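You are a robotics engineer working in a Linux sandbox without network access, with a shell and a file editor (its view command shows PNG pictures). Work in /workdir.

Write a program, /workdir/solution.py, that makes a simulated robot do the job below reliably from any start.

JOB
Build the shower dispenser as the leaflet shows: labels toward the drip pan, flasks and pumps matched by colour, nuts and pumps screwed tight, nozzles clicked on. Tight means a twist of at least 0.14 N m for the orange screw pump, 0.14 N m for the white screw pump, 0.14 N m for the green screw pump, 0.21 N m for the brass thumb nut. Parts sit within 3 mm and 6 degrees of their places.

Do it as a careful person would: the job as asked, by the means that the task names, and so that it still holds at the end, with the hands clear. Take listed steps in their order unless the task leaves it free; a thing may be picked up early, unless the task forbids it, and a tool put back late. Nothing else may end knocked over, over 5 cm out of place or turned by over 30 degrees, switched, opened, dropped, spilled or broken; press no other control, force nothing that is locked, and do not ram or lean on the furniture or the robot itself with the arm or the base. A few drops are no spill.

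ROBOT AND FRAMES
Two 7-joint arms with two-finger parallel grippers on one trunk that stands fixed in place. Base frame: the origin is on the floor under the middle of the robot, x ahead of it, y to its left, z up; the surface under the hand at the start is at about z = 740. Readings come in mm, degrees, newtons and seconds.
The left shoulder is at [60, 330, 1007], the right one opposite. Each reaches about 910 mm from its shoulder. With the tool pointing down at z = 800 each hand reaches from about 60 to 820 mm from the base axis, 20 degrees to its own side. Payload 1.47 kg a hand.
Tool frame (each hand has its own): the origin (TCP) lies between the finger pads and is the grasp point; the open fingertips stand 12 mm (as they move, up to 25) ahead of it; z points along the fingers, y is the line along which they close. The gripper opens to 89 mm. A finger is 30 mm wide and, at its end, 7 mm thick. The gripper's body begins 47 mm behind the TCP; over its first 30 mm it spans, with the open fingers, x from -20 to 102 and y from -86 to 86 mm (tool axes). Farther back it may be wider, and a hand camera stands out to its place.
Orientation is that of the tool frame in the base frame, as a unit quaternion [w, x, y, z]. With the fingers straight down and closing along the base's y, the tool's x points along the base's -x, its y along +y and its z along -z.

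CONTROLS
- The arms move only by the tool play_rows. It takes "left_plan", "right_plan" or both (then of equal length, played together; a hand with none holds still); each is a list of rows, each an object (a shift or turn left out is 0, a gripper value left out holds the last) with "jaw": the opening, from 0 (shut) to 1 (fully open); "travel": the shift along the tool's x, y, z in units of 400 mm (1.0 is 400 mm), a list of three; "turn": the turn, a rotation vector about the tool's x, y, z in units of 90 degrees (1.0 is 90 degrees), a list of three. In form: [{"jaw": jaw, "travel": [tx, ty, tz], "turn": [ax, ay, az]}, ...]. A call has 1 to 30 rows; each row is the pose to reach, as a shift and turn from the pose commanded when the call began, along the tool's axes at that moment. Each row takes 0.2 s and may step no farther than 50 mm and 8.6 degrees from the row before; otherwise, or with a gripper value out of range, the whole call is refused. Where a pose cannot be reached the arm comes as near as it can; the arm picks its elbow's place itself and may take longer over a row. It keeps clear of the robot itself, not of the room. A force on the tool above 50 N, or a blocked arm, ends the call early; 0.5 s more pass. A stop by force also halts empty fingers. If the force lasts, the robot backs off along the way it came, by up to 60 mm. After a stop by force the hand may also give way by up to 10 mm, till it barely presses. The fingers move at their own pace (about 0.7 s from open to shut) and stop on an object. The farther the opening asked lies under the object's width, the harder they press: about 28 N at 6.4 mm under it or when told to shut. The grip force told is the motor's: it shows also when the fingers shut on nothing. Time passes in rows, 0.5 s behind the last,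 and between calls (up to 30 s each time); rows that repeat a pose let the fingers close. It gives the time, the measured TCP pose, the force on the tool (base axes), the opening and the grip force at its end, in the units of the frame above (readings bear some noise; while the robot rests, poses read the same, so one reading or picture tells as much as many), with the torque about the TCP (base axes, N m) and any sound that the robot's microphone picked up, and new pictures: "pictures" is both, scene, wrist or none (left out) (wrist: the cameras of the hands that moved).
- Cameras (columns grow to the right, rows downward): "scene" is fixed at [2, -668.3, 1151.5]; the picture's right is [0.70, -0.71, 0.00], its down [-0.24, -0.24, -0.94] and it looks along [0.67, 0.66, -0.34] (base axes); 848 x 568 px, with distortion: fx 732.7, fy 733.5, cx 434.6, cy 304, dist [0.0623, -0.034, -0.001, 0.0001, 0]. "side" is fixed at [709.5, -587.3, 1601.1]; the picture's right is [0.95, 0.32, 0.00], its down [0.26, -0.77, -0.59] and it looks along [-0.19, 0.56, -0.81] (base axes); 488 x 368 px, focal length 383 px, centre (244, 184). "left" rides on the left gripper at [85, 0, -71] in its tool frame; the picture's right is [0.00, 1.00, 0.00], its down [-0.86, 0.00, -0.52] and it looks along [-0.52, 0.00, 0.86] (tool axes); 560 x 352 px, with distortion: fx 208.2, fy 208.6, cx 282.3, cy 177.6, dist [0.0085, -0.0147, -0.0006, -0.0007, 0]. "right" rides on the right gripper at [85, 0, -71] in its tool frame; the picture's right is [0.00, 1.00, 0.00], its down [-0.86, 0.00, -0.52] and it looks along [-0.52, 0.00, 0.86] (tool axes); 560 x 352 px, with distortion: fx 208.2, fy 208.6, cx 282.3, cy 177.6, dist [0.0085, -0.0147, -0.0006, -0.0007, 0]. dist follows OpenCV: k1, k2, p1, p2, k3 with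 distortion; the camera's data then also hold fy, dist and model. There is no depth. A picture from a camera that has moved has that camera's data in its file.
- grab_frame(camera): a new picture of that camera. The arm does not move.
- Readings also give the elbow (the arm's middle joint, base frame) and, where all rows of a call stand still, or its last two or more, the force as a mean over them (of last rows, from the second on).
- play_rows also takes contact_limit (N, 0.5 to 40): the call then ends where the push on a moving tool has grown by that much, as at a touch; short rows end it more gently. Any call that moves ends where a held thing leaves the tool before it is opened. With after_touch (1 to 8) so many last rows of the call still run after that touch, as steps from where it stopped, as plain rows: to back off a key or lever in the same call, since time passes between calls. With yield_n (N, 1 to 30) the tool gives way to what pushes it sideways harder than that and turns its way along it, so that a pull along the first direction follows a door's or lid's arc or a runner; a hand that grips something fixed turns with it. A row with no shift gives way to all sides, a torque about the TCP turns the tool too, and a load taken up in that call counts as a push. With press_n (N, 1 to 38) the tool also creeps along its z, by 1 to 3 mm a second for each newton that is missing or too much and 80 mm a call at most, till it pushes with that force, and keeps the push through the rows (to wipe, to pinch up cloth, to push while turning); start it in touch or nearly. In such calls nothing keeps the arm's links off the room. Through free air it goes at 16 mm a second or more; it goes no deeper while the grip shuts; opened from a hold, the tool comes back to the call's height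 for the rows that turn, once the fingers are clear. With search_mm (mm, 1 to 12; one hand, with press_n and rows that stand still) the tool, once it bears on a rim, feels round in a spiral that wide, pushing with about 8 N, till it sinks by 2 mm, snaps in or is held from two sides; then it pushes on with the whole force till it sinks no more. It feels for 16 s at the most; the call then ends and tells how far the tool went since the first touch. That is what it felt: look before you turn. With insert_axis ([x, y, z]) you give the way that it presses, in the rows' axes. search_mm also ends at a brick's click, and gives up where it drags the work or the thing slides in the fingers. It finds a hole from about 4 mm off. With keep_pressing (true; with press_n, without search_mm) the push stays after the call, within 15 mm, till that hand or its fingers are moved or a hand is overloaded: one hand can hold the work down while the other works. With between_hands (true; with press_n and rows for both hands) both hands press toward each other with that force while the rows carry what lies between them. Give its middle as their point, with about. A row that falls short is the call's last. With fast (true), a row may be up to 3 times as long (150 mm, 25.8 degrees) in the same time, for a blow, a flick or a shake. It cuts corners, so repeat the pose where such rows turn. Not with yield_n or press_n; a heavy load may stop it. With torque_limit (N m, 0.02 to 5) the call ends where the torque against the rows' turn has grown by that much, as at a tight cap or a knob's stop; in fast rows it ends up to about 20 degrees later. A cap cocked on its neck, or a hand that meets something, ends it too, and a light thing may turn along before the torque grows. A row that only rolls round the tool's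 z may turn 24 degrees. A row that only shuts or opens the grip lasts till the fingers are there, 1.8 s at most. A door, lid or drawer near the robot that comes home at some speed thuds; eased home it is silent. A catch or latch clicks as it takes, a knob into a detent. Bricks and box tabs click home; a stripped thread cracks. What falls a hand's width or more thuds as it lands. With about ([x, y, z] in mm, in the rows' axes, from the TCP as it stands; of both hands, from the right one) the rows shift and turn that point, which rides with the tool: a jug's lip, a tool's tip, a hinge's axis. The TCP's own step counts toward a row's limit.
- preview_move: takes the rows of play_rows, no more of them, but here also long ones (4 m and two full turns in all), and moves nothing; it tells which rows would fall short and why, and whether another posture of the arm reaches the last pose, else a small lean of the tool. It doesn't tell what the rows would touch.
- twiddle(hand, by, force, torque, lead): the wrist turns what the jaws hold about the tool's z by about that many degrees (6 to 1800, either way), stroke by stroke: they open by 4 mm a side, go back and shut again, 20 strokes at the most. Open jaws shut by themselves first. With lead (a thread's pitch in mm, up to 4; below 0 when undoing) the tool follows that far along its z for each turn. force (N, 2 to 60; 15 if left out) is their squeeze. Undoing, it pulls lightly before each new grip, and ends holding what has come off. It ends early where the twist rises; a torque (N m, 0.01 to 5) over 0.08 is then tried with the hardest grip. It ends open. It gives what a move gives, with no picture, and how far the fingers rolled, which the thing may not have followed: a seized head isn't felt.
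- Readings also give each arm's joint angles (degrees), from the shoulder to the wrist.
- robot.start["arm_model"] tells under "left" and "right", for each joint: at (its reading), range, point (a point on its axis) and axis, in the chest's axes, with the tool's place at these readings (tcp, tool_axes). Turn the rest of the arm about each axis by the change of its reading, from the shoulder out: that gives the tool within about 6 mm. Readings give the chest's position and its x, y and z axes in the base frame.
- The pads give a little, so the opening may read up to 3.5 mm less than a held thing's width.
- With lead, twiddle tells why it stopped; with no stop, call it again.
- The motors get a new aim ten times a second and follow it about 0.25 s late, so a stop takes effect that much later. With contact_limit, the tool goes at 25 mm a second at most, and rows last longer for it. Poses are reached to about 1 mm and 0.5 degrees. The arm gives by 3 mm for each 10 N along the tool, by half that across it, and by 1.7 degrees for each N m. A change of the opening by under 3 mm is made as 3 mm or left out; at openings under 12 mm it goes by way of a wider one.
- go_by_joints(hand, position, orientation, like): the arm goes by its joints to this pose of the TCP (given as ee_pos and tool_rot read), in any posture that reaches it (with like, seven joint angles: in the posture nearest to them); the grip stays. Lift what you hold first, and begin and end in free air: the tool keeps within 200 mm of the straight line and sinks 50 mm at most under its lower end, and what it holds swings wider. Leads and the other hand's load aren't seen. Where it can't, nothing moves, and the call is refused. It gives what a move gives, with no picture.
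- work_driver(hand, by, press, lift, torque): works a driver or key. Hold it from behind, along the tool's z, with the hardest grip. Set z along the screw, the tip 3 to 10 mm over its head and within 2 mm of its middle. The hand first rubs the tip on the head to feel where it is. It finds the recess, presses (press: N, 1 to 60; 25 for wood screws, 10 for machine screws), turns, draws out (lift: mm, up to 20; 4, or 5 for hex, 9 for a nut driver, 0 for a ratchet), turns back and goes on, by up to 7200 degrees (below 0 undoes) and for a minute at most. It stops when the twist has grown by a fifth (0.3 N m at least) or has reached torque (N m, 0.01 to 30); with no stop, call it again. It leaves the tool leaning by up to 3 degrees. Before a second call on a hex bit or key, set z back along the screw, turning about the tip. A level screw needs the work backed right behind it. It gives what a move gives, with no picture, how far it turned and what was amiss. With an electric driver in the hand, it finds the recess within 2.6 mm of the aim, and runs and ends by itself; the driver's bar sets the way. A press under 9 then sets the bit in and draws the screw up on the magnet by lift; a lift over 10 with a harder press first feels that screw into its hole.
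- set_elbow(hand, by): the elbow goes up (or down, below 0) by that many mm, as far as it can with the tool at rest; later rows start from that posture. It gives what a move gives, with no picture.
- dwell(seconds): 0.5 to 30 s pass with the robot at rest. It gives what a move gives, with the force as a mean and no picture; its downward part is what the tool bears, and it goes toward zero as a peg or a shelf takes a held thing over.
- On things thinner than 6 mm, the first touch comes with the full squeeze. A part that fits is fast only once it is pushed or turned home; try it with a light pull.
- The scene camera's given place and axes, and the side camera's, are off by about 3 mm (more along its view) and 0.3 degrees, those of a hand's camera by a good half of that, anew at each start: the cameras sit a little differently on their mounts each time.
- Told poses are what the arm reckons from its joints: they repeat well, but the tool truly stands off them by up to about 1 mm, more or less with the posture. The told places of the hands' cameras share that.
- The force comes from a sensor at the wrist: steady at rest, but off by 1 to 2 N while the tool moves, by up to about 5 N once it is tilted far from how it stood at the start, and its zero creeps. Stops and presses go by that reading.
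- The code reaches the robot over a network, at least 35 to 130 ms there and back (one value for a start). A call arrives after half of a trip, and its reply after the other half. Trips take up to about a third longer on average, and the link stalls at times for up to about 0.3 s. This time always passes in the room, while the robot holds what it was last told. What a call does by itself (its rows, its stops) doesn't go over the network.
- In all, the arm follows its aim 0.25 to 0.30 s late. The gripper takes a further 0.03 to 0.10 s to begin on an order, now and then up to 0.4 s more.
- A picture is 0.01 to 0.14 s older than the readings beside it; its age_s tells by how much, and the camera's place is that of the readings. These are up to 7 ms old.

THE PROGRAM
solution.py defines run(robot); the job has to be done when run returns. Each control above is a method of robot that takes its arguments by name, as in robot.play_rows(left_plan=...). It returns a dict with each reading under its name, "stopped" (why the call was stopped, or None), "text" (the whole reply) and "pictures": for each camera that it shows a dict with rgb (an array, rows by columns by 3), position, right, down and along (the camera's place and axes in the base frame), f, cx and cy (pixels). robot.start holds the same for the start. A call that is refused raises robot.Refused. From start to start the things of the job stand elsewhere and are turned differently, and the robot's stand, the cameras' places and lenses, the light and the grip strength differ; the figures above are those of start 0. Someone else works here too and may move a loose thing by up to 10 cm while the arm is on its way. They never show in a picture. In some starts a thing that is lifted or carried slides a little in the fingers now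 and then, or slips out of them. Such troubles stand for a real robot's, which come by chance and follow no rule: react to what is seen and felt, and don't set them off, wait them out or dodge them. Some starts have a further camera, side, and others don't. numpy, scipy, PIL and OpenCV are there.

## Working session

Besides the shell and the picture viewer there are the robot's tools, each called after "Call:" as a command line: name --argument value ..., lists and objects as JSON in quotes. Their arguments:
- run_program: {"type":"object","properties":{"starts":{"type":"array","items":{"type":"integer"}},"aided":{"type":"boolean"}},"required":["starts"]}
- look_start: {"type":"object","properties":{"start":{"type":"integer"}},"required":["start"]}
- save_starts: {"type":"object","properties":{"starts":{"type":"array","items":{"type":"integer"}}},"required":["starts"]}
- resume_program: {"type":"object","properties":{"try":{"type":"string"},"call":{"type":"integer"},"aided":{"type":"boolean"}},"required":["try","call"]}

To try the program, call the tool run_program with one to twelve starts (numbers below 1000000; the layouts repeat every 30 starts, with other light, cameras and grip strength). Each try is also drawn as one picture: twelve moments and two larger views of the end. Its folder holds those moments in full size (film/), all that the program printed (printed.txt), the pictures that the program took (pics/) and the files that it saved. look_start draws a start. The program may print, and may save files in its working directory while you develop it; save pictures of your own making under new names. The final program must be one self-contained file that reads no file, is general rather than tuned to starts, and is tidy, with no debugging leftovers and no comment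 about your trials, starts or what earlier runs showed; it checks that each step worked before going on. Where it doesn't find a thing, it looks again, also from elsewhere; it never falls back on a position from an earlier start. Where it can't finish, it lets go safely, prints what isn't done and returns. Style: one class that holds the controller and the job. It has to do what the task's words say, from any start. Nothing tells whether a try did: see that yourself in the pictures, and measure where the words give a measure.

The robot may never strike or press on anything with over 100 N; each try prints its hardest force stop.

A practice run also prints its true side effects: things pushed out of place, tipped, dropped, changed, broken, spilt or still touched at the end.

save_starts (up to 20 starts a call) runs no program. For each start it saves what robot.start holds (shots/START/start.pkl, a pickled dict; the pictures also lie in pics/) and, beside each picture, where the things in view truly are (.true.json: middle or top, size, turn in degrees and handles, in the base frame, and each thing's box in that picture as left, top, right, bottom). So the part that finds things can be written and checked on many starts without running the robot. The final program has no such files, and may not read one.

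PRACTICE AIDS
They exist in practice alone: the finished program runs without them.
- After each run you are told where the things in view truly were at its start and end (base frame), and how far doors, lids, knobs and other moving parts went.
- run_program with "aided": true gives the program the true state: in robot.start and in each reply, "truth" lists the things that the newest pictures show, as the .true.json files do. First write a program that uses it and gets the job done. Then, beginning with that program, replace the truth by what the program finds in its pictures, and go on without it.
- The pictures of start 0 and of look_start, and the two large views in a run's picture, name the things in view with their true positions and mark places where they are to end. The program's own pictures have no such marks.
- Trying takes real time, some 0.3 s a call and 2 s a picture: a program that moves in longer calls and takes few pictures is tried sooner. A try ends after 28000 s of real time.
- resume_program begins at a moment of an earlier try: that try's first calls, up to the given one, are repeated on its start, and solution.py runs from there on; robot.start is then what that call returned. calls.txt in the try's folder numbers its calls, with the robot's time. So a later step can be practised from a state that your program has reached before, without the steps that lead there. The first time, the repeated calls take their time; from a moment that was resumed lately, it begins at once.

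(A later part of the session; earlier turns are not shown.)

```bash
cd /workdir; sed -n 1,420p dev/job.py
```

```text
# --------------------------------------------------------------------------- grips and reach

SIDES = {"left": 1, "right": -1}
DOWN = np.diag([-1.0, 1.0, -1.0, 1.0])
OPEN, ROLLS, HEADROOM = 88.7, (15, 300), 20
GIVE = 0.8  # mm by which the commanded pose lies under the hand for each N of push
ANY_YAW, PITCHES = range(0, 360, 15), (0, -8, 8, -15, 15, -20, 20, -25, 25, -30, 30, -36, 36)
# Per kind: the width that is gripped, the lowest level of the fingertips, how far behind the tips
# the part's axis passes, the yaws of the hand, the turn that leaves the part looking the same,
# how far above its place the part meets the rim of what takes it, and how far above its place
# it stops before it is screwed or pressed home.
GRIPS = {
    "pan": Record(width=42, level=8, depth=8, yaws=(90, 270), period=180, entry=5, rest=0),
    "grid": Record(width=5.5, level=17, depth=6, yaws=(90, 270), period=180, entry=17, rest=0),
    "flask": Record(width=44, level=72, depth=18, yaws=(0, 90, 180, 270), period=360, entry=14, rest=0),
    "sleeve": Record(width=22, level=72, depth=18, yaws=ANY_YAW, period=15, entry=126, rest=0),
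    "yoke": Record(width=38, level=1.2, depth=4, yaws=(90, 270), period=180, entry=21, rest=0),
    "nut": Record(width=28, level=4, depth=8, yaws=ANY_YAW, period=15, entry=14, rest=8),
    "pump": Record(width=32, level=3, depth=8, yaws=ANY_YAW, period=15, entry=12, rest=6.5),
    "nozzle": Record(width=22, level=3, depth=8, yaws=(0, 180), period=360, entry=10, rest=5),
}
SAGS = {"flask": 18, "sleeve": 18}  # further headroom for parts that can slide far down between the pads
THREADS = {"nut": Record(lead=1.4, torque=0.34, calls=8), "pump": Record(lead=3.0, torque=0.24, calls=6)}
# Offsets (x, y, yaw) at which a part is tried, in rings round its place.
RINGS = {size: [(size * np.cos(turn), size * np.sin(turn), 0) for turn in np.arange(count) * 2 * np.pi / count]
         for size, count in ((1, 4), (1.5, 6), (1.9, 8), (3, 10))}
PECKS = [(0, 0, 0), *RINGS[1], (0, 0, 0.4), (0, 0, -0.4), *RINGS[1.9], *RINGS[3]]
PROBES = [(0, 4, 0), (0, 0, 0), *RINGS[1.5], *RINGS[3]]
NOTHING = np.zeros((0, 3))


def tool_pose(x, y, z, yaw, pitch=0.0):
    """A hand that points down; at yaw 0 its camera is on the robot's side."""
    return pose(x, y, z, yaw) @ twist([0, 0, 0, 0, pitch, 0]) @ DOWN


def parking(hand):
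    return tool_pose(400, 400 * SIDES[hand], 1100, 40 * SIDES[hand])


def grasp_of(grip, yaw, pitch):
    """The tool's pose in the frame of the part that it holds."""
    lean = np.radians(pitch)
    height = grip.level + 15 * abs(np.sin(lean)) * (grip.level > 2) + grip.depth * np.cos(lean)
    return tool_pose(0, 0, height, yaw, pitch) @ pose(z=grip.depth - fingertip(grip.width))


def lowest(tool, opening):
    return carry(tool, corners_of(gripper_shape(opening)))[..., 2].min()


def overhang(grip, grasp):
    """How high over its support a part has to be let go, lest the fingertips touch first."""
    gap = lowest(grasp, grip.width)
    return 0.0 if gap > 0.5 else 3 - gap


def to_wrist(hand, tool):
    return tool[:3, 3] - 247 * tool[:3, 2] - [60, 330 * SIDES[hand], 1007]


def spare_reach(hand, tool):
    x, y, z = to_wrist(hand, tool) @ tool[:3, :3]
    return 649 - np.hypot(np.hypot(x, y) - 76, z)


def bearing(hand, tool):
    x, y, _ = to_wrist(hand, tool)
    return np.degrees(np.arctan2(y, x))


def heading(tool):
    return np.degrees(np.arctan2(-tool[0, 1], tool[1, 1]))


def roll_of(hand, tool):
    """The wrist's roll, from 0 to 360: at both ends the camera faces the shoulder."""
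    return (SIDES[hand] * (heading(tool) - bearing(hand, tool)) + 20) % 360 - 20


def path(hand, start, end, stride):
    """Rows from one tool pose to another that turn the way round which the wrist allows."""
    turn = SIDES[hand] * (roll_of(hand, end) - roll_of(hand, start)) + bearing(hand, end) - bearing(hand, start)
    lean = step_of(inverse(pose(yaw=turn) @ start) @ end)[3:]
    shift = end[:3, 3] - start[:3, 3]
    count = 1 + int(max(np.linalg.norm(shift) / stride, (abs(turn) + np.linalg.norm(lean)) / 8.2))
    rows = []
    for share in np.arange(1, count + 1) / count:
        rows.append(pose(yaw=share * turn) @ start @ twist([0, 0, 0, *share * lean]))
        rows[-1][:3, 3] = start[:3, 3] + share * shift
    return rows


def raised(frame, height):
    return pose(z=height) @ frame


def at_level(frame, level):
    return raised(frame, level - frame[2, 3])


def skyline(things):
    """For each cell of the table, a level well over what stands there; it falls off steeply beside things."""
    points = np.vstack([surface(thing, 8) for thing in things])
    points = points[points[:, 0] < AREA[-1, 0, 0]]
    tops, aside = np.full(AREA.shape[:2], TABLE_Z + 10), CELL * np.hypot(*np.mgrid[-6:7, -6:7])
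    np.maximum.at(tops, cells_of(points), points[:, 2])
    tops = ndimage.grey_dilation(tops, footprint=aside <= 15)
    for _ in range(6):
        tops = ndimage.grey_dilation(tops, structure=-2 * aside)
    return tops + HEADROOM


def clearance(tool, opening, points):
    """How near the points come to the hand, up to 25 mm."""
    points = carry(inverse(tool), points)
    x, y, z = points.T
    near = (z < 50) & (abs(y) < 110) & (abs(x) < np.where(z > -45, 42, 130))
    return distance_to(gripper_shape(opening), points[near]).min(initial=25)


def effort_of(hand, tool, opening, points, level):
    """How awkward a tool pose is; infinite if the hand can't come down to it from the level."""
    spare = min(spare_reach(hand, tool), spare_reach(hand, at_level(tool, level)))
    roll = roll_of(hand, tool)
    if spare < 5 or not ROLLS[0] < roll < ROLLS[1] or lowest(tool, opening) < TABLE_Z + 0.5:
        return np.inf
    gap = clearance(tool, opening, points)
    return 12 / min(gap, 15) + 20 / min(spare, 40) + abs(roll - 50) / 200 if gap > 1.5 else np.inf


def pinches(part):
    """Where the pads can hold a part: a middle, the closing line, the line along which they may lie,
    the width, and half the length and breadth of what they touch."""
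    x, y, z = axes = np.eye(3)
    middle, half = part.shape[0, MIDDLE], part.shape[0, HALF]
    if part.kind in ("pan", "grid"):
        half = np.r_[half[:2], {"pan": 9.75, "grid": 7.35}[part.kind]]
        middle = half * z
    if not part.shape[0, ROUND]:
        long = half.argmax()
        found = [(middle, axes[axis], axes[long], 2 * half[axis], half[long], 0.4 * half[3 - axis - long])
                 for axis in range(3) if axis != long]
        return found + [(24 * z, x, y, 5.5, 12, 2), (23 * z, y, z, 24, 7, 2.5)] * (part.kind == "grid")
    up = part.pose[2, :3]
    turns = np.degrees(np.arctan2(up[1], up[0])) + np.array(range(0, 180, 30) if abs(up[2]) > 0.8 else [0, -15, 15])
    found = [(middle, carry(pose(yaw=turn), y), z, 2 * half[0], half[2], 0) for turn in turns]
    if part.kind != "sleeve":
        found.append((middle, z, found[0][1], 2 * half[2], 0.7 * half[0], 0.7 * half[0]))
    if part.kind == "nozzle":
        found.append((14 * z - 14.5 * x, x, z, 51.3, 3.5, 0))
    return found


def grasps_from_above(part, points):
    """Grasps of a part in any pose, each as deep as the table and the points around allow."""
    for middle, across, along, width, length, breadth in pinches(part):
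        middle, across, along = carry(part.pose, middle), part.pose[:3, :3] @ across, part.pose[:3, :3] @ along
        if abs(across[2]) > 0.75:
            continue
        patch = middle + np.array([u * along + v * np.cross(across, along) for u in np.arange(0.5 - length, length)
                                   for v in np.linspace(-breadth, breadth, 5)])
        down, offsets = unit(across * across[2] - UP), np.linspace(-1, 1, 9) * max(0.82 * length, 13)
        for side, pitch, offset in itertools.product((1, -1), range(-60, 61, 10), offsets):
            frame = pose(*middle + offset * along)
            frame[:3, :3] = np.c_[np.cross(side * across, down), side * across, down]
            frame = frame @ twist([0, 0, 0, 0, pitch, 0])
            x, _, z = carry(inverse(frame), patch).T
            found = []
            for depth in (15, 11, 8, 5, 2, 0, -2, -4, -6, -8.5):
                tool = frame @ pose(z=depth - fingertip(width))
                bite = np.sum((abs(x) < 14) & (z < depth - 0.5) & (z > depth - 28)) / 5
                if bite > 2.5 and lowest(tool, width) > TABLE_Z + 1 and (gap := clearance(tool, width + 7, points)) > 0:
                    effort = 12 / bite + 12 / (gap + 1) + abs(offset) / 40 + abs(pitch) / 40 + 3 * abs(across[2])
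                    found.append(Record(grasp=inverse(part.pose) @ tool, width=width, effort=effort,
                                        opening=width + (14 if gap > 5 else 7)))
                    if gap > 4:
                        break
            yield from sorted(found, key=lambda hold: hold.effort)[:1]


def ways_to_lay(part, hold):
    """Poses in which a held part can be let go on the table, and how far each is from standing well."""
    held, points = inverse(hold.grasp), surface(Record(shape=part.shape, pose=np.eye(4)), 8)
    upright = np.degrees(np.arctan2(held[0, 2], -held[2, 2]))
    middle, half = part.shape[0, MIDDLE], part.shape[0, HALF]
    steady = 0 if part.kind == "pump" else 0.65 * np.degrees(np.arctan2(half[:2].min(), half[2]))
    pitches = {round(np.clip(wrap(upright + turn), -limit, limit))
               for turn in (0, 90, 180, 270) for limit in (40, 50, 60)}
    for pitch, roll in itertools.product(pitches, (0, -50, 50) if part.kind in ("pan", "grid", "yoke") else [0]):
        tool = twist([0, 0, 0, roll, 0, 0]) @ tool_pose(0, 0, 0, 0, pitch)
        lies = tool @ held
        tilt, foot = tilt_of(lies), carry(lies, points)[:, 2].min()
        tilt = min(tilt, 180 - tilt) if part.kind in REVERSIBLE else tilt
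        drop = max(0, foot + 1.5 - lowest(tool, hold.width))
        x, y, z = carry(lies, middle)
        cost = (z - foot) / 3 + (tilt / 10 - middle[2] / 3 if tilt < steady else 14 + 8 * (tilt > 125))
        if drop < 8:
            yield cost + drop / 2 + np.hypot(pitch, roll) / 30, pose(-x, -y, TABLE_Z + drop - foot) @ lies


def shifts_for_room(part, others, yaw):
    """Level shifts of a part that nothing bars and that give it more room, each with what it gains."""
    points = np.vstack([surface(other, 10) for other in others]) - middle_of(part)
    outline = surface(part, 8) + 2 * UP
    points = points[points[:, 2] > outline[:, 2].min() - middle_of(part)[2]]

    def gap(shift):
        return min(distance_to(other.shape, carry(inverse(other.pose), outline + shift)).min() for other in others)

    def room(shift):
        x, y, z = (points - shift).T
        return min((np.hypot(x, y) - 0.5 * z.clip(0)).min(), 30) - abs(middle_of(part)[0] + shift[0] - 530) / 6

    wedged, cramped = min(gap(0), 0) - 1, room(np.zeros(3))
    for turn in range(0, 360, 15):
        shifts = carry(pose(yaw=yaw + turn), np.outer(np.arange(8, 110 + part.shape[0, HALF].max(), 8), [1, 0, 0]))
        free = itertools.takewhile(lambda shift: gap(shift) > wedged and (outline + shift)[:, 0].min() > 385, shifts)
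        gains = [(room(shift) - cramped - np.linalg.norm(shift) / 30, shift) for shift in free]
        if len(gains) > 1:
            yield max(gains[1:], key=lambda gain: gain[0])


def pushing_poses(part, way):
    """Poses of the shut hand just behind a part that it is to push, each with how awkward it is."""
    outline, middle = surface(part, 3), middle_of(part)
    along, across, height = (outline - middle * [1, 1, 0]).dot(np.c_[way, np.cross(UP, way), UP]).T
    tips = corners_of(gripper_shape(0)[:2]).reshape(-1, 3)
    asides = np.linspace(-1, 1, 5) * min(abs(across).max() + 3, 30)
    for yaw, pitch, rise, aside in itertools.product(range(0, 360, 30), range(-40, 41, 10), (1.8, 9, 15, 28), asides):
        tool = tool_pose(0, 0, 0, yaw + np.degrees(np.arctan2(way[1], way[0])), pitch) @ pose(z=-fingertip(0))
        tool = raised(tool, max(height.min(), TABLE_Z) + rise - lowest(tool, 0))
        ends = carry(tool, tips[tips[:, 2] > 0])
        met = (abs(across - aside) < abs(ends @ np.cross(UP, way)).max() - 2) & (height > ends[:, 2].min() + 2)
        if met.any() and np.ptp(height[met]) > min(0.3 * np.ptp(height) - 2, 10):
            tool[:2, 3] += (middle + aside * np.cross(UP, way) + (along[met].min() - (ends @ way).max() - 4) * way)[:2]
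            yield abs(pitch) / 30 + rise / 14 + abs(aside) / 12 + abs(wrap(yaw, 90)) / 20, tool


def fair_fit(part):
    """How well a part has to fit a view; white ones and fallen steel show few of their edges."""
    return 0.24 if part.colour == "white" or part.colour == "steel" and tilt_of(part.pose) > 1 else 0.33


def gap_between(first, second):
    """The distance between two poses, and the angle between them."""
    step = step_of(inverse(first) @ second)
    return np.linalg.norm(step[:3]), np.linalg.norm(step[3:])


# -------------------------------------------------------------------------------- the job

ATTEMPTS, FAIR_SHARE = 20, 0.22
FAINT_PRINT, CLEAR_PRINT = 0.016, 0.03
UNFOLDED = [-15, -25, 0, 120, 0, 85, -152]  # either arm's joints where it parks
LOOSE_PARTS = [("flask", "orange"), ("flask", "green"), *[("sleeve", "black")] * 2, ("pan", "blue"),
               ("yoke", "steel"), ("grid", "steel"), ("flask", "white"), *[("nut", "brass")] * 2,
               ("pump", "orange"), ("pump", "green"), ("pump", "white"), *[("nozzle", "black")] * 3]


class Builder:
    """Moves the two arms, keeps track of the parts and builds the dispenser.

    One hand works at a time. Whatever goes amiss raises a RuntimeError; the step is then taken
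    up again, after what is held has been put back and what is lost has been found.
    """

    def __init__(self, robot):
        self.robot, self.now = robot, robot.start
        self.aim = {hand: self.tool(hand) for hand in SIDES}
        self.mounts, self.tints = dict.fromkeys(SIDES, MOUNT), dict.fromkeys(SIDES)
        self.base = new_part("base", "black", np.eye(4))
        self.parts, self.fixtures, self.pockets = [], [], {}
        self.hand, self.sighted_by, self.held = "right", None, None
        self.rounds, self.mishaps = 0, []

    # ---- moving

    def tool(self, hand=None):
        hand = hand or self.hand
        frame = pose(*self.now[hand + "_ee_pos"])
        frame[:3, :3] = Rotation.from_quat(np.roll(self.now[hand + "_tool_rot"], -1)).as_matrix()
        return frame

    def width(self):
        return self.now[self.hand + "_grip_width"]

    def rows(self, poses):
        rows, turn = [], np.zeros(3)
        for frame in poses:
            shift, short = np.split(step_of(inverse(self.aim[self.hand]) @ frame), 2)
            turn = min(short, short - 360 * unit(short), key=lambda way: np.linalg.norm(way - turn))
            rows.append({"travel": (shift / 400).tolist(), "turn": (turn / 90).tolist()})
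        return rows

    def play(self, poses, opening=None, **options):
        """Plays tool poses as rows, keeps track of the commanded pose and tells whether it is reached."""
        rows = self.rows(poses)
        if opening is not None:
            rows[0]["jaw"] = float(np.clip(opening / OPEN, 0, 1))
        self.now = self.robot.play_rows(**{self.hand + "_plan": rows}, **options)
        miss = step_of(inverse(poses[-1]) @ self.tool())
        arrived = (not self.now["stopped"] and "press_n" not in options
                   and np.linalg.norm(miss[:3]) < 4 and np.linalg.norm(miss[3:]) < 2)
        push = self.now[self.hand + "_wrist_force"][2]
        if arrived:
            self.aim[self.hand] = poses[-1] @ twist(miss * (0.15 if np.linalg.norm(miss[:3]) < 1.5 else 0.7))
        else:
            self.aim[self.hand] = raised(self.tool(), -GIVE * push * (push > 3.5))
        if self.now.get("heard"): note("heard", self.now["heard"], self.tool()[:3, 3])  # dev
        if part := self.held:
            part.pose = self.tool() @ inverse(part.grasp)
            if self.width() < 1.5:
                self.held, part.lost = None, True
                note("SLIP from", show(part.origin), "at", show(part.pose), "to", show(poses[-1] @ inverse(part.grasp)), self.now["stopped"])  # dev
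                raise RuntimeError(f"{part.name} slipped out of the fingers")
        return arrived

    def follow(self, rows, opening=None, **options):
        """Plays any number of rows and tells whether the last was reached."""
        while len(rows) > 20:
            if not self.play(rows[:16], opening, **options):
                return False
            rows = rows[16:]
        return self.play(rows, opening, **options)

    def move(self, target, opening=None, stride=40, rest=0, **options):
        """Goes straight to a pose and tells whether it got there."""
        return self.follow(path(self.hand, self.aim[self.hand], target, stride) + [target] * rest, opening, **options)

    def go(self, target, opening=None, **options):
        """Goes to a pose through what should be free air."""
        if not self.move(target, opening, **options):
            note("short", show(target), show(self.tool()), self.now[self.hand + "_joint angles"], extra(self.now))  # dev
            if self.now["stopped"] or not self.move(target, opening, **options):
                raise RuntimeError(f"the {self.hand} hand did not get where it should")

    def top(self):
        return max([surface(part)[:, 2].max() for part in self.parts if part is not self.held and not part.lost]
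                   + [TABLE_Z + POST_TOP])

    def travel(self, target, opening=None):
        """Takes the empty hand up over everything, across and down to a pose."""
        start, outline = self.aim[self.hand], corners_of(gripper_shape(20)).reshape(-1, 3)
        depth = max((outline @ -row[2, :3]).max() for row in [start] + path(self.hand, start, target, 40))
        level = self.top() + depth + HEADROOM
        if start[2, 3] < level - 1:
            self.go(at_level(start, level))
        self.go(at_level(target, max(level, target[2, 3])), opening)
        if target[2, 3] < level - 1:
            self.go(target, contact_limit=8)

    def convey(self, target):
        """Carries the held part to above a pose, slowly and no higher than what lies in the way demands."""
        hand = Record(shape=gripper_shape(self.width()), pose=np.eye(4))
        outline = np.vstack([surface(hand, 14), carry(inverse(self.tool()), surface(self.held, 8))])
        sky = skyline([other for other in self.known() if other is not self.held])
        rows = [self.aim[self.hand]] + path(self.hand, self.aim[self.hand], target, 20)
        outlines = [carry(at_level(row, 0), outline) for row in rows]
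        levels = np.maximum.accumulate([(sky[cells_of(points)] - points[:, 2]).max() for points in outlines])
        for _ in range(SAGS.get(self.held.kind, 0)):
            levels += [spare_reach(self.hand, at_level(row, level)) > 5 for row, level in zip(rows, levels)]
        levels = levels.clip(rows[0][2, 3])
        slope = 25 * np.arange(len(rows))
        levels = np.maximum.accumulate((levels - slope)[::-1])[::-1] + slope
        rows = [at_level(row, level) for row, level in zip(rows, levels)]
        note(" convey", np.round(levels[::3] + (outline @ target[2, :3]).min() - TABLE_Z).astype(int))  # dev
        if not self.follow(path(self.hand, self.aim[self.hand], rows[0], 25) + rows[1:]):
            self.go(at_level(self.aim[self.hand], levels[-1]), stride=20)
            self.go(rows[-1], stride=20)

    def reaches(self, poses):
        """Whether the arm could pass through the poses."""
        poses = [self.aim[self.hand]] + poses
        rows = sum((path(self.hand, *leg, 1e3)[::-7][::-1] for leg in zip(poses, poses[1:])), [])
        reply = self.robot.preview_move(**{self.hand + "_plan": self.rows(rows)})
        if "would fall short: row" in reply["text"]: note("preview", reply["text"][:150])  # dev
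        return "would fall short: row" not in reply["text"]

    def grip(self, opening):
        self.play([self.aim[self.hand]] * 2, opening)

    def unfold(self):
        """A wrist that has flipped over, or an elbow that has swung far out, leaves the arm little reach."""
        joints = self.now[self.hand + "_joint angles"]
        if abs(joints[4]) > 90 or joints[5] < 0:
            note("unfold", joints)  # dev
            self.move(at_level(self.aim[self.hand], 1000))
            self.move(place := parking(self.hand))
            self.now = self.robot.go_by_joints(
                hand=self.hand, position=place[:3, 3].tolist(), like=UNFOLDED,
                orientation=np.roll(Rotation.from_matrix(place[:3, :3]).as_quat(), 1).tolist())
            self.aim[self.hand] = self.tool()
            note("unfolded", self.now[self.hand + "_joint angles"], extra(self.now))  # dev
        elif abs(joints[2]) > 35:
            self.now = self.robot.set_elbow(hand=self.hand, by=200)

    def switch(self, hand):
        if hand != self.hand:
            self.travel(parking(self.hand))
            self.hand = hand
        self.unfold()

    # ---- looking

    def look(self):
        self.play([self.aim[self.hand]] * 2, pictures="wrist")
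        lens, tool = self.now["pictures"][self.hand], self.tool()
        axes = np.transpose([lens["right"], lens["down"], lens["along"]])
        tool[:3, :3] = Rotation.from_matrix(axes @ MOUNT[:3, :3].T).as_matrix()
        image = cv2.GaussianBlur(np.asarray(lens["rgb"], np.float32), (0, 0), 0.6)
        return Record(image=image, lens=lens, tool=tool, mount=self.mounts[self.hand], hand=self.hand,
                      tint=self.tints[self.hand], opening=self.width(), masks=None)

    def known(self):
        return [part for part in self.parts + self.fixtures if not part.lost]

    def obstacles(self, but=None, also=()):
```

```bash
cd /workdir; sed -n 420,790p dev/job.py
```

```text
    def obstacles(self, but=None, also=()):
        return np.vstack([surface(other) for other in self.known() + list(also) if other is not but])

    def tour(self):
        """Views of the whole table, by both hands."""
        views = []
        for hand, side in SIDES.items():
            self.switch(hand)
            for x, y, z, yaw in ((470, 290, 1000, 15), (620, 290, 1000, 15), (590, 280, 980, 90),
                                 (570, 40, 950, 90), (540, 20, 950, 180), (580, 10, 950, 0)):
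                self.travel(tool_pose(x, side * y, max(z, self.top() + 50), side * yaw), OPEN)
                views.append(self.look())
                self.unfold()
        return views

    def look_around(self, part):
        """Views of a part from four sides, from nearer if nothing is lost."""
        self.rounds += 1
        middle, level, options = middle_of(part), self.top() + 50, []
        points = self.obstacles()
        if part.lost:
            middle[2] = TABLE_Z
        heights = [level] if any(one.lost for one in self.parts) else [*np.arange(middle[2] + 70, level, 40), level]
        for hand, yaw, height, slope in itertools.product(SIDES, range(0, 360, 30), heights, (0.2, 0.5, 0.85, 1.4)):
            back = slope * (height + 71 - middle[2]) - 85
            tool = pose(*middle[:2], 0, yaw + 11 * self.rounds) @ tool_pose(-back, 0, height, 0)
            if effort_of(hand, tool, OPEN, NOTHING, level) < np.inf and clearance(tool, OPEN, points) > 20:
                eye = (tool @ MOUNT)[:3, 3]
                cost = np.linalg.norm(eye - middle) + 120 * (hand != self.hand) + 300 * (slope > 1)
                cost += 0 if part.lost else 500 * hidden_share(part, eye, self.known())
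                options.append(Record(hand=hand, tool=tool, way=unit(eye - middle), cost=cost))
        chosen, views = [], []
        while options and len(chosen) < 4:
            chosen.append(options.pop(np.argmin([option.cost for option in options])))
            for option in options:
                option.cost += 500 * max(0, 1 - np.linalg.norm(option.way - chosen[-1].way) / 0.8) ** 2
        for option in sorted(chosen, key=lambda one: (one.hand != self.hand, roll_of(one.hand, one.tool))):
            self.switch(option.hand)
            if self.reaches([at_level(option.tool, level), option.tool]):
                self.travel(option.tool, OPEN)
                views.append(self.look())
        return views

    def sees(self, part, views, freedoms):
        """Fits the part to the views and tells whether it is really there."""
        before = part.pose
        quality = fit(part, views, self.known(), freedoms)
        share = colour_share(part, views, self.known())
        note(" see", part.kind, len(views), show(inverse(before) @ part.pose), f"q{quality:.2f} s{share:.2f}")  # dev
        if quality > (0.6 if share < FAIR_SHARE else fair_fit(part)):
            return True
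        part.pose = before
        return False

    def read_label(self, flask, views):
        """Turns the flask's frame to its label, else to a side that no view shows; tells whether it is sure."""
        marks = label_marks(flask, views, self.known())
        note(" label", np.round(marks * 100, 1))  # dev
        flask.pose = flask.pose @ pose(yaw=90 * np.argmax(np.nan_to_num(marks, nan=FAINT_PRINT)))
        return (marks > CLEAR_PRINT).any()

    def survey(self):
        """Finds the base and all loose parts, and how the cameras sit on the hands."""
        self.parts, self.fixtures = [], []
        views = self.tour()
        self.tints = {hand: table_tint([view for view in views if view.hand == hand]) for hand in SIDES}
        for view in views:
            view.tint = self.tints[view.hand]
        if search(self.base, views, []) < 0.15:
            raise RuntimeError("the base is not to be seen")
        self.parts = [self.base]
        self.adjust_cameras(views)
        for kind, colour in LOOSE_PARTS:
            part = new_part(kind, colour, pose(*self.base.pose[:3, 3]))
            part.lost = search(part, views, self.known(), {"yoke": 16, "pump": 81.3}.get(kind, 0)) < 0.2
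            self.parts.append(part)
        self.adjust_cameras(views)
        self.pockets = pocket_colours(self.base, views)
        for part in self.known()[1:]:
            part.lost = not self.sees(part, views_of(part, views, 4), on_table(part, 2))
            if part.kind == "flask" and not part.lost and not self.read_label(part, views):
                self.read_label(part, views + self.look_around(part))
        self.fixtures = [new_part("leaflet", "white", leaflet_in(views))]
        self.add_holders()

    def add_holders(self):
        """The trestle stands under the yoke and the rack under the pumps."""
        for part in self.parts:
            if part.lost:
                self.find(part)
        pumps = [part.pose[:2, 3] for part in self.loose("pump")]
        x, y = max((first - second for first, second in itertools.combinations(pumps, 2)), key=np.linalg.norm)
        self.fixtures += [new_part("trestle", "wood", at_level(self.loose("yoke")[0].pose, TABLE_Z)),
                          new_part("rack", "wood", pose(*np.mean(pumps, 0), TABLE_Z, np.degrees(np.arctan2(-x, y))))]

    def adjust_cameras(self, views):
        for hand in SIDES:
            self.mounts[hand] = calibrate([view for view in views if view.hand == hand], self.base, self.known())

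    def find(self, part):
        """Looks for a lost part near where it was, else all over the table, and then closely."""
        part.seat, part.done, guess = None, False, part.pose
        for views in (lambda: self.look_around(part), self.tour):
            views, others = views(), self.known()
            if locate(part, views, others) > 0.2:
                part.lost = False
                near = self.look_around(part)
                quality = locate(part, near if len(near) > 1 else views + near, others, everywhere=False)
                note("found", part.name, show(part.pose), round(tilt_of(part.pose)), middle_of(part), round(quality, 2))  # dev
                if quality > fair_fit(part) + 0.09:
                    if part.kind == "flask" and tilt_of(part.pose) < 1:
                        self.read_label(part, views + near)
                    part.seat = self.seat_under(part)
                    return views + near
                part.not_at.append(middle_of(part))
            part.pose, part.lost = guess, True
        if DEV and len(part.not_at) > 5: raise SystemExit("lost")  # dev
        raise RuntimeError(f"{part.name} is not to be found")

    def check_around(self, places, views):
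        """Makes sure of the loose parts near places where something has fallen."""
        for part in self.parts[1:]:
            near = np.linalg.norm((middle_of(part) - places)[:, :2], axis=1).min() < 170
            if near and part.seat is None and not part.lost:
                part.lost = not (self.sees(part, views_of(part, views, 4, self.known()), on_table(part, 2))
                                 or self.sees(part, self.look_around(part), on_table(part, 2)))

    def check_flasks(self):
        """Until the yoke holds them, a knock can throw flasks out of their pockets."""
        flasks = [part for part in self.known() if part.kind == "flask" and part.done]
        if flasks and self.loose("yoke"):
            views = self.inspect()
            for flask in flasks:
                flask.lost = not (self.stays(flask, views) or self.stays(flask, self.look_around(flask)))

    def seat_under(self, part):
        """How a part sits on the dispenser, if it has been found in a place of its own."""
        grip = GRIPS[part.kind]
        for kind, colour, seat in self.steps():
            off = inverse(self.base.pose @ seat) @ part.pose
            x, y, z = off[:3, 3]
            skew = wrap(yaw_of(off), grip.period)
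            if ((kind, colour) == (part.kind, part.colour) and np.hypot(x, y) < 4 and -4 < z < grip.rest + 3.5
                    and tilt_of(off) < 5 and abs(skew) < 8):
                return seat @ pose(z=np.clip(z, 0, grip.rest), yaw=yaw_of(off) - skew)
        return None

    def inspect(self):
        """Looks at the dispenser from two sides and brings the poses of its parts up to date."""
        views, side = [], SIDES[self.hand]
        x, y, _ = self.base.pose[:3, 3]
        for dx, dy, yaw in ((-10, -20, 90), (5, 0, 0)):
            self.travel(tool_pose(x + dx, y + side * dy, self.top() + 55, side * yaw), OPEN)
            views.append(self.look())
        freedoms = np.diag([1.5, 1.5, 0.7, 0.05, 0.05, 0.4])
        if not self.sees(self.base, views, freedoms):
            search(self.base, views, [])
            if not self.sees(self.base, views, freedoms):
                raise RuntimeError("the base is not to be seen")
        for part in self.parts:
            if part.seat is not None:
                part.pose = self.base.pose @ part.seat
        self.sighted_by = self.hand
        return views

    def mind_slide(self):
        """Allows for how far the held part has slid between the pads; tells whether that could be seen."""
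        part = self.held
        part.last_view = self.look()
        slide = slide_between(part.first_view, part.last_view, part.shape, inverse(part.first_grasp))
        if slide is not None:
            part.grasp = part.first_grasp @ inverse(slide)
            part.pose = self.tool() @ inverse(part.grasp)
        return slide is not None

    # ---- planning

    def loose(self, kind, colour=None):
        return [part for part in self.parts
                if part.kind == kind and colour in (None, part.colour) and part.seat is None]

    def seated(self, kind, seat):
        return next((part for part in self.parts if part.kind == kind and part.seat is not None
                     and gap_between(part.seat, seat)[0] < 15), None)

    def wariness(self, tool):
        """How much a tool pose is like those at which the hand has been held up."""
        gaps = [gap_between(tool, mishap) for mishap in self.mishaps]
        return sum(8 * np.exp(-(distance / 25) ** 2 - (angle / 22) ** 2) for distance, angle in gaps)

    def plans(self, part, goal, pitches=PITCHES, also=()):
        """Hands and grasps that bring the part to the goal, the easiest first."""
        grip, plans, top = GRIPS[part.kind], [], self.top()
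        points = self.obstacles(part, also)
        foot = top + HEADROOM + SAGS.get(part.kind, 0) - corners_of(part.shape)[..., 2].min() * (pitches != [0])
        for pitch, hand in itertools.product(pitches, SIDES):
            cost = abs(pitch) / 10 + 0.7 * (hand != self.hand)
            if len(plans) > 5 and cost + 2.6 > sorted(plan.effort for plan in plans)[5]:
                continue
            grasps = {yaw: grasp_of(grip, yaw, pitch) for yaw in grip.yaws}
            drop = overhang(grip, grasps[grip.yaws[0]])
            level = max(foot + grasps[grip.yaws[0]][2, 3], top + 50)
            pick, place = ({yaw: effort_of(hand, frame @ grasp, grip.width + room, points, level)
                            for yaw, grasp in grasps.items()}
                           for frame, room in ((part.pose, 12), (raised(goal, drop), 8)))
            for here in grip.yaws:
                there = min((yaw for yaw in grip.yaws if (yaw - here) % grip.period == 0), key=place.get)
                effort = cost + pick[here] + place[there] + part.tried.count((hand, pitch, here))
                effort += self.wariness(part.pose @ grasps[here])
                if effort < np.inf:
                    effort += 3 * hidden_share(part, (part.pose @ grasps[here] @ MOUNT)[:3, 3], self.fixtures) ** 2
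                    plans.append(Record(effort=effort, part=part, hand=hand, grasp=grasps[here], width=grip.width,
                                        opening=grip.width + 12, out=UP, key=(hand, pitch, here), level=level,
                                        goal=goal @ pose(yaw=there - here)))
        return sorted(plans, key=lambda plan: plan.effort)

    def choose(self, plans):
        """The first of the plans whose poses the arm can really reach."""
        for plan in plans[:20]:
            self.switch(plan.hand)
            stops = [frame @ plan.grasp for frame in (plan.part.pose, plan.goal)]
            if self.reaches([frame for stop in stops
                             for frame in (at_level(stop, plan.level), stop, at_level(stop, plan.level))]):
                plan.part.tried.append(plan.key)
                note("plan", plan.key, round(plan.effort, 1))  # dev
                return plan
        return None

    def free_spots(self, part, lies, yaws):
        """Poses on the bare table of a part that lies so over the origin, the roomiest first."""
        things = spatial.cKDTree(self.obstacles(part)[:, :2])
        outline = surface(Record(shape=part.shape, pose=lies), 15)
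        places = np.array(list(itertools.product(range(420, 640, 15), range(-450, 451, 25), [0])))
        spots = []
        for yaw in yaws:
            points = (places[:, None] + carry(pose(yaw=yaw), outline))[..., :2]
            room = np.minimum(things.query(points)[0], 1.5 * (points[..., 0] - 380)).min(1)
            merit = room.clip(None, 100) - abs(places[:, 1]) / 20 - places[:, 0] / 20
            spots += [(merit[index], pose(*places[index], yaw) @ lies)
                      for index in np.argsort(-merit)[:90] if room[index] > 10]
        return [spot for _, spot in sorted(spots, key=lambda pair: -pair[0])]

    def holds(self, part):
        """Hands and grasps that can take a part however it lies."""
        points, holds, level = self.obstacles(), [], self.top() + 70
        away = np.linalg.norm(points - middle_of(part), axis=1)
        around = np.vstack([points[away < 70], points[(away >= 70) & (away < 300)][::3]])
        for hold, hand in itertools.product(grasps_from_above(part, around), SIDES):
            tool = part.pose @ hold.grasp
            key = (hand, *np.round(tool[:3, 2] * 4), *np.round(tool[:3, 3] / 15))
            effort = hold.effort + effort_of(hand, tool, hold.opening, NOTHING, level)
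            effort += self.wariness(tool) + part.tried.count(key)
            if effort < np.inf:
                holds.append(varied(hold, effort=effort + 0.5 * (hand != self.hand), part=part, hand=hand,
                                    out=-tool[:3, 2], key=key, level=level))
        note("holds", len(holds))  # dev
        return holds

    def plans_to_lay(self, part):
        """Plans that put a part on the table: upright, else with its top toward the robot for the next grip."""
        points, plans, kinds = self.obstacles(part), [], []
        options = [(hold.effort + cost, hold, lies)
                   for hold in self.holds(part) for cost, lies in ways_to_lay(part, hold)]
        for cost, hold, lies in sorted(options, key=lambda option: option[0]):
            kind = (hold.hand, *np.round((part.pose @ hold.grasp)[:3, [0, 2]].ravel() * 4), round(tilt_of(lies) / 20))
            if kind in kinds:
                continue
            kinds.append(kind)
            efforts = [(effort_of(hold.hand, spot @ hold.grasp, hold.width + 8, points, hold.level)
                        + 2 * spot[0, 2] + rank / 200, rank, spot)
                       for rank, spot in enumerate(self.free_spots(part, lies, range(0, 360, 30))) if rank % 5 == 0]
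            effort, _, spot = min(efforts, default=(np.inf, 0, None))
            if effort < np.inf:
                plans.append(varied(hold, effort=cost + effort, goal=spot))
            if len(plans) == 16 or len(kinds) == 40:
                break
        return sorted(plans, key=lambda plan: plan.effort)

    def plans_to_turn(self, part, goal):
        """Plans that take a lying pump straight to its goal."""
        points, plans = self.obstacles(part), []
        for hold in self.holds(part):
            if (lean := 180 - tilt_of(hold.grasp)) < 70:
                level = self.top() + HEADROOM + TUBE + hold.grasp[2, 3]
                goals = [goal @ pose(yaw=yaw) for yaw in range(0, 360, 20)]
                efforts = [effort_of(hold.hand, end @ hold.grasp, hold.width + 8, points, level) for end in goals]
                if (effort := hold.effort + min(efforts) + lean / 20) < np.inf:
                    plans.append(varied(hold, effort=effort, goal=goals[np.argmin(efforts)]))
        return sorted(plans, key=lambda plan: plan.effort)[::2]

    def plans_to_push(self, part):
        """Plans that push a part with the shut fingers toward where it has more room."""
        others, plans, level = [other for other in self.known() if other is not part], [], self.top() + 50
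        points, itself = np.vstack([surface(other, 9) for other in others]), surface(part)
        for gain, shift in sorted(shifts_for_room(part, others, yaw_of(self.base.pose)), key=lambda pair: -pair[0]):
            found, poses = [], sorted(pushing_poses(part, unit(shift)), key=lambda pair: pair[0])
            shifts = [pose(*length * unit(shift)) for length in np.arange(0, min(np.linalg.norm(shift) + 10, 140), 11)]
            for (cost, tool), hand in itertools.product(poses, SIDES):
                if len(found) < 60 and effort_of(hand, tool, 0, itself, level) < np.inf:
                    stroke = (effort_of(hand, step @ tool, 0, points, level) for step in shifts)
                    if len(efforts := list(itertools.takewhile(np.isfinite, stroke))) > 2:
                        effort = cost + np.mean(efforts) + self.wariness(tool) - gain / 3 - len(efforts) / 2
                        found.append(Record(effort=effort, part=part, hand=hand, grasp=inverse(part.pose) @ tool,
                                            goal=shifts[len(efforts) - 1] @ part.pose, key=None, level=level))
            plans += sorted(found, key=lambda plan: plan.effort)[:4]
            if len(plans) > 12:
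                break
        note("pushes", len(plans))  # dev
        return sorted(plans, key=lambda plan: plan.effort)

    # ---- handling

    def approach(self, plan):
        """Brings the open fingers round the part, looking at it twice on the way, and shuts them."""
        part, grasp, views, count = plan.part, plan.grasp, [], len(self.mishaps)
        above = surface(part)[:, 2].max() + 15 - lowest(part.pose @ grasp, plan.width)
        back = pose(*plan.out * min(above / plan.out[2], 70))
        self.travel(at_level(back @ part.pose @ grasp, self.top() + 50), OPEN)
        for shift in (3, 1.2):
            view = self.look()
            if views_of(part, [view], 1) and hidden_share(part, (view.tool @ view.mount)[:3, 3], self.known()) < 0.5:
                views.append(view)
                if not self.sees(part, [view], on_table(part, shift)):
                    part.lost, self.mishaps = True, self.mishaps[:count]
                    raise RuntimeError(f"{part.name} is not where it was")
            if shift == 3:
                self.mishaps.append(part.pose @ grasp)
                self.go(back @ part.pose @ grasp, plan.opening, contact_limit=8)
        fit(part, views, self.known(), on_table(part, 1, 0.5))
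        if not self.move(part.pose @ grasp, contact_limit=6):
            self.move(part.pose @ grasp, contact_limit=4)
        if gap_between(part.pose @ grasp, self.tool())[0] < 4:
            self.grip(0)
        note(" grip", self.width(), show(inverse(part.pose @ grasp) @ self.tool()))  # dev
        if abs(self.width() - plan.width) > 2.5:
            part.lost = True
            self.grip(plan.opening)
            self.go(back @ self.aim[self.hand])
            raise RuntimeError(f"{part.name} did not come between the fingers")
        self.mishaps.pop()

    def pick(self, plan):
        part = plan.part
        self.approach(plan)
        held = inverse(self.tool()) @ part.pose
        held[1, 3] = inverse(plan.grasp)[1, 3]
        self.held, part.grasp, part.origin, part.not_at = part, inverse(held), part.pose, []
        part.first_view, part.first_grasp = self.look(), part.grasp
        if not self.move(pose(*25 * plan.out) @ self.aim[self.hand], contact_limit=10) and self.now["stopped"]:
            self.mishaps.append(part.origin @ part.grasp)
            self.move(part.origin @ part.grasp, contact_limit=15)
            part.lost = True
            self.let_go()
            raise RuntimeError(f"{part.name} is caught")

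    def let_go(self):
        """Opens the fingers a little and draws them up along their pads."""
        self.held, across = None, self.tool()[:3, 1]
        self.grip(self.width() + 8)
        self.go(pose(*45 * unit(UP - across * across[2])) @ self.aim[self.hand])

    def hover(self, goal):
        """Brings the held part over a goal and tells whether its pose in the hand is still known."""
        self.convey(goal @ self.held.grasp)
        known = self.mind_slide()
        self.go(at_level(goal @ self.held.grasp, self.aim[self.hand][2, 3]))
        return known

    def put_down(self, spot):
        part = self.held
        self.hover(spot)
```

```bash
cd /workdir; sed -n 790,1110p dev/job.py
```

```text
        self.hover(spot)
        self.move(raised(spot @ part.grasp, 25), contact_limit=6)
        self.move(raised(spot @ part.grasp, -2), stride=10, contact_limit=4)
        self.let_go()
        part.pose = spot

    def set_aside(self, part, goal, pitches=PITCHES, also=()):
        """Moves a part to a spot on the table from which it can be brought to its goal."""
        for spot in self.free_spots(part, pose(z=TABLE_Z), (0, -15, 15))[:90:3]:
            part.pose, stands = spot, part.pose
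            onward = self.plans(part, goal, pitches, also)
            part.pose = stands
            if onward and (plan := self.choose(self.plans(part, spot))):
                note("aside", show(spot))  # dev
                self.pick(plan)
                self.put_down(plan.goal)
                return True
        return False

    def shove(self, plan):
        """Pushes a part along with the shut fingers."""
        start, end = plan.part.pose @ plan.grasp, plan.goal @ plan.grasp
        note("shove", show(plan.part.pose), "by", (end - start)[:3, 3], "from", show(start), round(180 - tilt_of(start)))  # dev
        self.travel(at_level(start, plan.level), 0)
        self.mishaps.append(start)
        plan.part.lost = True
        self.go(start, contact_limit=6)
        self.move(end, contact_limit=7)
        plan.part.pose = self.tool() @ inverse(plan.grasp)
        self.go(pose(*5 * unit((start - end)[:3, 3])) @ raised(self.tool(), 1))

    def lay_down(self, part):
        """Puts a part on the bare table, upright if the grip allows it; one that can't be gripped is pushed."""
        if plan := self.choose(self.plans_to_lay(part)):
            note("lay", show(plan.goal), round(tilt_of(plan.goal)), "tilts", round(180 - tilt_of(part.pose @ plan.grasp)), round(180 - tilt_of(plan.goal @ plan.grasp)))  # dev
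            self.pick(plan)
            self.put_down(plan.goal)
        elif plan := self.choose(self.plans_to_push(part)):
            self.shove(plan)
        else:
            part.lost = True
            part.not_at.append(middle_of(part))
            raise RuntimeError(f"{part.name} is out of reach")
        part.lost = True
        self.find(part)

    def recover(self):
        """Puts back what is still held, finds what is lost and stands up what has fallen."""
        if part := self.held:
            self.go(raised(self.aim[self.hand], 10))
            self.put_down(part.origin)
            part.lost = True
        if any(part.lost for part in self.parts):
            self.check_flasks()
        for part in [part for part in self.parts if part.lost]:
            self.sighted_by, last_seen = None, middle_of(part)
            views = self.find(part)
            self.check_around([last_seen, middle_of(part)], views)
        for part in self.parts:
            if part.lost:
                self.find(part)
        for part in self.parts:
            if part.seat is None and part.kind != "pump" and tilt_of(part.pose) > 1:
                self.lay_down(part)
                if tilt_of(part.pose) > 1:
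                    raise RuntimeError(f"{part.name} does not stand yet")

    # ---- fitting

    def lower(self, goal, entry, force):
        """Lowers the held part, slowly where it meets the rim, and gives the height that is left."""
        tool = goal @ self.held.grasp
        slowly = [raised(tool, height) for height in np.arange(entry + 2, max(entry - 8, -3), -1.0)]
        if (self.move(raised(tool, entry + 3), rest=1, contact_limit=force + 2)
                and self.play(slowly, contact_limit=force)):
            self.move(raised(tool, -3), stride=20, contact_limit=7)
        self.mind_slide()
        left = step_of(inverse(goal) @ self.held.pose)
        note(" lower", np.round(left, 1), self.now[self.hand + "_wrist_force"])  # dev
        return left[2]

    def back_off(self, goal, entry):
        level = (goal @ self.held.grasp)[2, 3] + entry + 3
        if self.tool()[2, 3] > level + 8:
            raise RuntimeError(f"something is in the way of {self.held.name}")
        self.go(at_level(self.aim[self.hand], max(level, self.tool()[2, 3] + 2)), stride=10)

    def insert(self, goal, entry):
        """Lowers the held part into its seat; where it lands on the rim, lifts it and tries beside."""
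        for x, y, yaw in PECKS:
            if self.lower(goal @ pose(x, y, 0, yaw), entry, 3.5) < min(entry / 2, 10):
                return
            self.back_off(goal, entry)
        raise RuntimeError(f"{self.held.name} does not go in")

    def start_on(self, goal, entry):
        """Starts a nut, pump or nozzle on its stud: feels the rim beside it, then where it sinks deeper."""
        heights = {}
        for probe in PROBES:
            if (height := self.lower(goal @ pose(*probe), entry, 8)) < entry + 3:
                heights[probe] = height
                rim, deepest = max(heights.values()), min(heights, key=heights.get)
                if rim - heights[deepest] > 1.5:
                    if deepest != probe:
                        self.back_off(goal, entry)
                        height = self.lower(goal @ pose(*deepest), entry, 8)
                    if rim - height > 4.5 or rim - self.push(goal) > 3.8:
                        return
                    del heights[deepest]
            self.back_off(goal, entry)
        raise RuntimeError(f"{self.held.name} does not go on")

    def push(self, goal):
        """Pushes the held part firmly down and gives the height that is left."""
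        self.play([self.aim[self.hand]] * 8, press_n=16, insert_axis=(-self.tool()[2, :3]).tolist())
        self.move(self.tool())
        self.mind_slide()
        note(" push", round(step_of(inverse(goal) @ self.held.pose)[2], 1))  # dev
        return step_of(inverse(goal) @ self.held.pose)[2]

    def place(self, plan):
        """Brings a part to its seat, or onto the stud on which it is to be fastened."""
        part, grip = plan.part, GRIPS[plan.part.kind]
        seat = inverse(self.base.pose) @ plan.goal
        if self.sighted_by != self.hand:
            self.inspect()
        self.pick(plan)
        goal = self.base.pose @ seat
        if not self.hover(goal):
            raise RuntimeError(f"{part.name} has shifted in the fingers")
        views = views_of(self.base, [part.last_view], 1)
        if 0 < fit(varied(self.base), views, self.known()[1:], on_table(self.base, 2)) < 0.2:
            raise RuntimeError("the base has been moved")
        if grip.rest:
            self.start_on(goal, grip.entry)
        else:
            drop = overhang(grip, plan.grasp)
            self.insert(raised(goal, drop), grip.entry - drop)
        part.seat = raised(seat, grip.rest)
        self.let_go()
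        part.pose = self.base.pose @ part.seat

    def tighten(self, part, seat):
        """Screws a nut or pump down until the twist has twice risen to its torque."""
        thread, grip = THREADS[part.kind], GRIPS[part.kind]
        plan = self.choose(self.plans(part, part.pose, [0]))
        if not plan:
            raise RuntimeError(f"{part.name} is out of reach")
        self.approach(plan)
        centre = part.pose[:2, 3]
        floor = (self.base.pose @ seat @ plan.grasp)[2, 3]
        tight = 0
        for _ in range(thread.calls):
            self.now = self.robot.twiddle(hand=self.hand, by=120 if tight else 720, force=28 if tight else 15,
                                          lead=thread.lead, torque=thread.torque)
            tight += "torque asked for" in (self.now["stopped"] or "")
            tool = self.aim[self.hand] = self.tool()
            note(" screw", self.now.get("fingers rolled"), tight, np.round(tool[:3, 3] - [*centre, floor], 1), self.now["stopped"] if not tight else "", self.now.get("heard"))  # dev
            self.move(tool_pose(*centre, max(tool[2, 3], floor), heading(tool)), grip.width + 10)
            if tight == 2:
                break
        self.go(raised(self.aim[self.hand], 45))
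        if tight < 2:
            raise RuntimeError(f"{part.name} does not get tight")

    def press(self, point, force, yaws=ANY_YAW):
        """Presses with the shut fingertips down to a point on the dispenser; tells whether it got home."""
        tools = [self.base.pose @ tool_pose(*point, yaw) @ pose(z=-fingertip(0)) for yaw in yaws]
        _, hand, tool = min(((effort_of(hand, tool, 0, NOTHING, self.top() + 50) + (hand != self.hand), hand, tool)
                             for hand in SIDES for tool in tools), key=lambda option: option[0])
        self.switch(hand)
        self.travel(raised(tool, 30), 0)
        self.move(raised(tool, 9), stride=10, contact_limit=5)
        self.play([raised(tool, height) for height in np.linspace(7, -GIVE * force - 8, 30)], contact_limit=force)
        left, snapped = self.tool()[2, 3] - tool[2, 3], "snap" in str(self.now.get("heard"))
        note(" press", force, round(left, 1), snapped, self.now[hand + "_wrist_force"], bool(self.now["stopped"]))  # dev
        self.go(raised(tool, 45))
        return snapped or abs(left) < 3.2

    def fasten(self, part, seat):
        """Whatever a part needs once it has been let go."""
        x, y, z = seat[:3, 3]
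        if part.kind in THREADS:
            self.tighten(part, seat)
        elif part.kind == "nozzle":
            if not any(self.press((x, y, z + 18), force) for force in (30, 38)):
                raise RuntimeError("the nozzle does not click on")
        elif part.kind == "yoke":
            for _ in range(3):
                if all([self.press((x, side * FLASK_PITCH / 2, z + 6), 10, (90, 270)) for side in (-1, 1)]):
                    break

    def stays(self, part, views):
        """Whether the views show a part in its place."""
        place = part.pose = self.base.pose @ part.seat
        seen = self.sees(part, views, np.diag([1.2, 1.2, 2, 1, 1, 1.5 * (GRIPS[part.kind].period > 15)]))
        off, part.pose = abs(step_of(inverse(place) @ part.pose)), place
        return seen and (off < [3, 3, 4.2, 3.5, 3.5, 5]).all()

    def sits(self, part, views):
        """Whether the views show a part in its place, and a flask with its label toward the pan."""
        if not self.stays(part, views):
            return False
        if part.kind == "flask": note(" label", round(label_marks(part, views, self.known())[0] * 100, 1))  # dev
        if part.kind == "flask":
            front, *rest = label_marks(part, views, self.known())
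            return front > np.nanmax([FAINT_PRINT, *rest])
        return True

    def confirm(self, part):
        """Checks from several sides that a part sits in its place."""
        self.grip(OPEN)
        if not self.sits(part, [self.look()] + self.inspect()) and not self.sits(part, self.look_around(part)):
            part.lost = True
            raise RuntimeError(f"{part.name} does not sit in its place")

    # ---- the steps

    def free_yoke(self):
        """Sets the yoke aside if the flasks, once in, would bar the hand's way to it."""
        yoke, goal = self.loose("yoke")[0], self.base.pose @ pose(FLASK_X, 0, PLATE + SLEEVE_TOP)
        coming = [new_part(kind, colour, self.base.pose @ seat)
                  for kind, colour, seat in self.steps() if kind in ("flask", "sleeve")]
        if not yoke.tried and not any(plan.effort < 8 for plan in self.plans(yoke, goal, also=coming)):
            self.set_aside(yoke, goal, also=coming)

    def bring(self, kind, colour, seat):
        """Takes the handiest part of a kind to the seat, by way of the table if need be."""
        if kind == "flask" and len(self.loose(kind)) == 3:
            self.free_yoke()
        pitches, parts = [0] if kind == "nut" else PITCHES, self.loose(kind, colour)
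        for _ in range(2):
            goal = self.base.pose @ seat
            plans = sum((self.plans(part, goal, pitches) if tilt_of(part.pose) < 20 else self.plans_to_turn(part, goal)
                         for part in parts), [])
            if plan := self.choose(sorted(plans, key=lambda found: found.effort)):
                self.place(plan)
                return plan.part
            if kind == "pump" or not self.set_aside(parts[0], goal, pitches):
                break
        self.lay_down(parts[0])
        raise RuntimeError(f"{parts[0].name} had to be moved first")

    def undone(self):
        return [(kind, colour, seat) for kind, colour, seat in self.steps()
                if not ((part := self.seated(kind, seat)) and part.done)]

    def advance(self):
        """Takes the first step that is not done."""
        self.recover()
        kind, colour, seat = self.undone()[0]
        part = self.seated(kind, seat) or self.bring(kind, colour, seat)
        self.fasten(part, seat)
        part.seat = at_level(part.seat, seat[2, 3])
        self.confirm(part)
        part.done = True

    def work_through(self):
        """Takes the steps in their order and tells whether none is left."""
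        for _ in range(2 * len(LOOSE_PARTS)):
            if not (self.undone() and self.persist(self.advance)):
                break
        return not self.undone()

    def review(self):
        """Looks once more at the parts that later work could have knocked out of place."""
        views = self.inspect()
        for part in self.parts:
            if part.kind in ("pan", "grid", "nozzle"):
                part.done = self.stays(part, views)
                if not part.done: note("REVIEW", part.kind)  # dev

    def withdraw(self):
        """Puts down what is still held and takes the hand clear of the work."""
        if self.held:
            self.put_down(self.held.origin)
        self.travel(parking(self.hand))

    def persist(self, action):
        """Tries an action again and again and tells whether it has worked."""
        for _ in range(ATTEMPTS):
            try:
                action()
                return True
            except Exception as setback:
                if not isinstance(setback, RuntimeError): note(traceback.format_exc())  # dev
                print(f"Setback: {setback}.")
        return False

    def steps(self):
        yoke_level = PLATE + SLEEVE_TOP
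        yield "pan", "blue", pose(PAN_X, 0, PLATE)
        yield "grid", "steel", pose(PAN_X, 0, PLATE + 3.6)
        for colour, y in self.pockets.items():
            yield "flask", colour, pose(FLASK_X, y, PLATE)
        for y in (POST_Y, -POST_Y):
            yield "sleeve", "black", pose(FLASK_X, y, PLATE)
        yield "yoke", "steel", pose(FLASK_X, 0, yoke_level)
        for y in (POST_Y, -POST_Y):
            yield "nut", "brass", pose(FLASK_X, y, yoke_level + 6)
        for colour, y in self.pockets.items():
            yield "pump", colour, pose(FLASK_X, y, yoke_level + 9)
        for y in POCKETS:
            yield "nozzle", "black", pose(FLASK_X, y, yoke_level + 33)

    def build(self):
        if not self.persist(self.survey):
            print("Not done: nothing is built, as the parts were not all found.")
        elif self.work_through() and self.persist(self.review) and self.work_through():
            print("The dispenser is built.")
        else:
            left = [f"fitting a {colour} {kind}" for kind, colour, _ in self.undone()]
            print("Not done:", ", ".join(left or ["the last check"]))
        self.persist(self.withdraw)


def run(robot):
    Builder(robot).build()
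```

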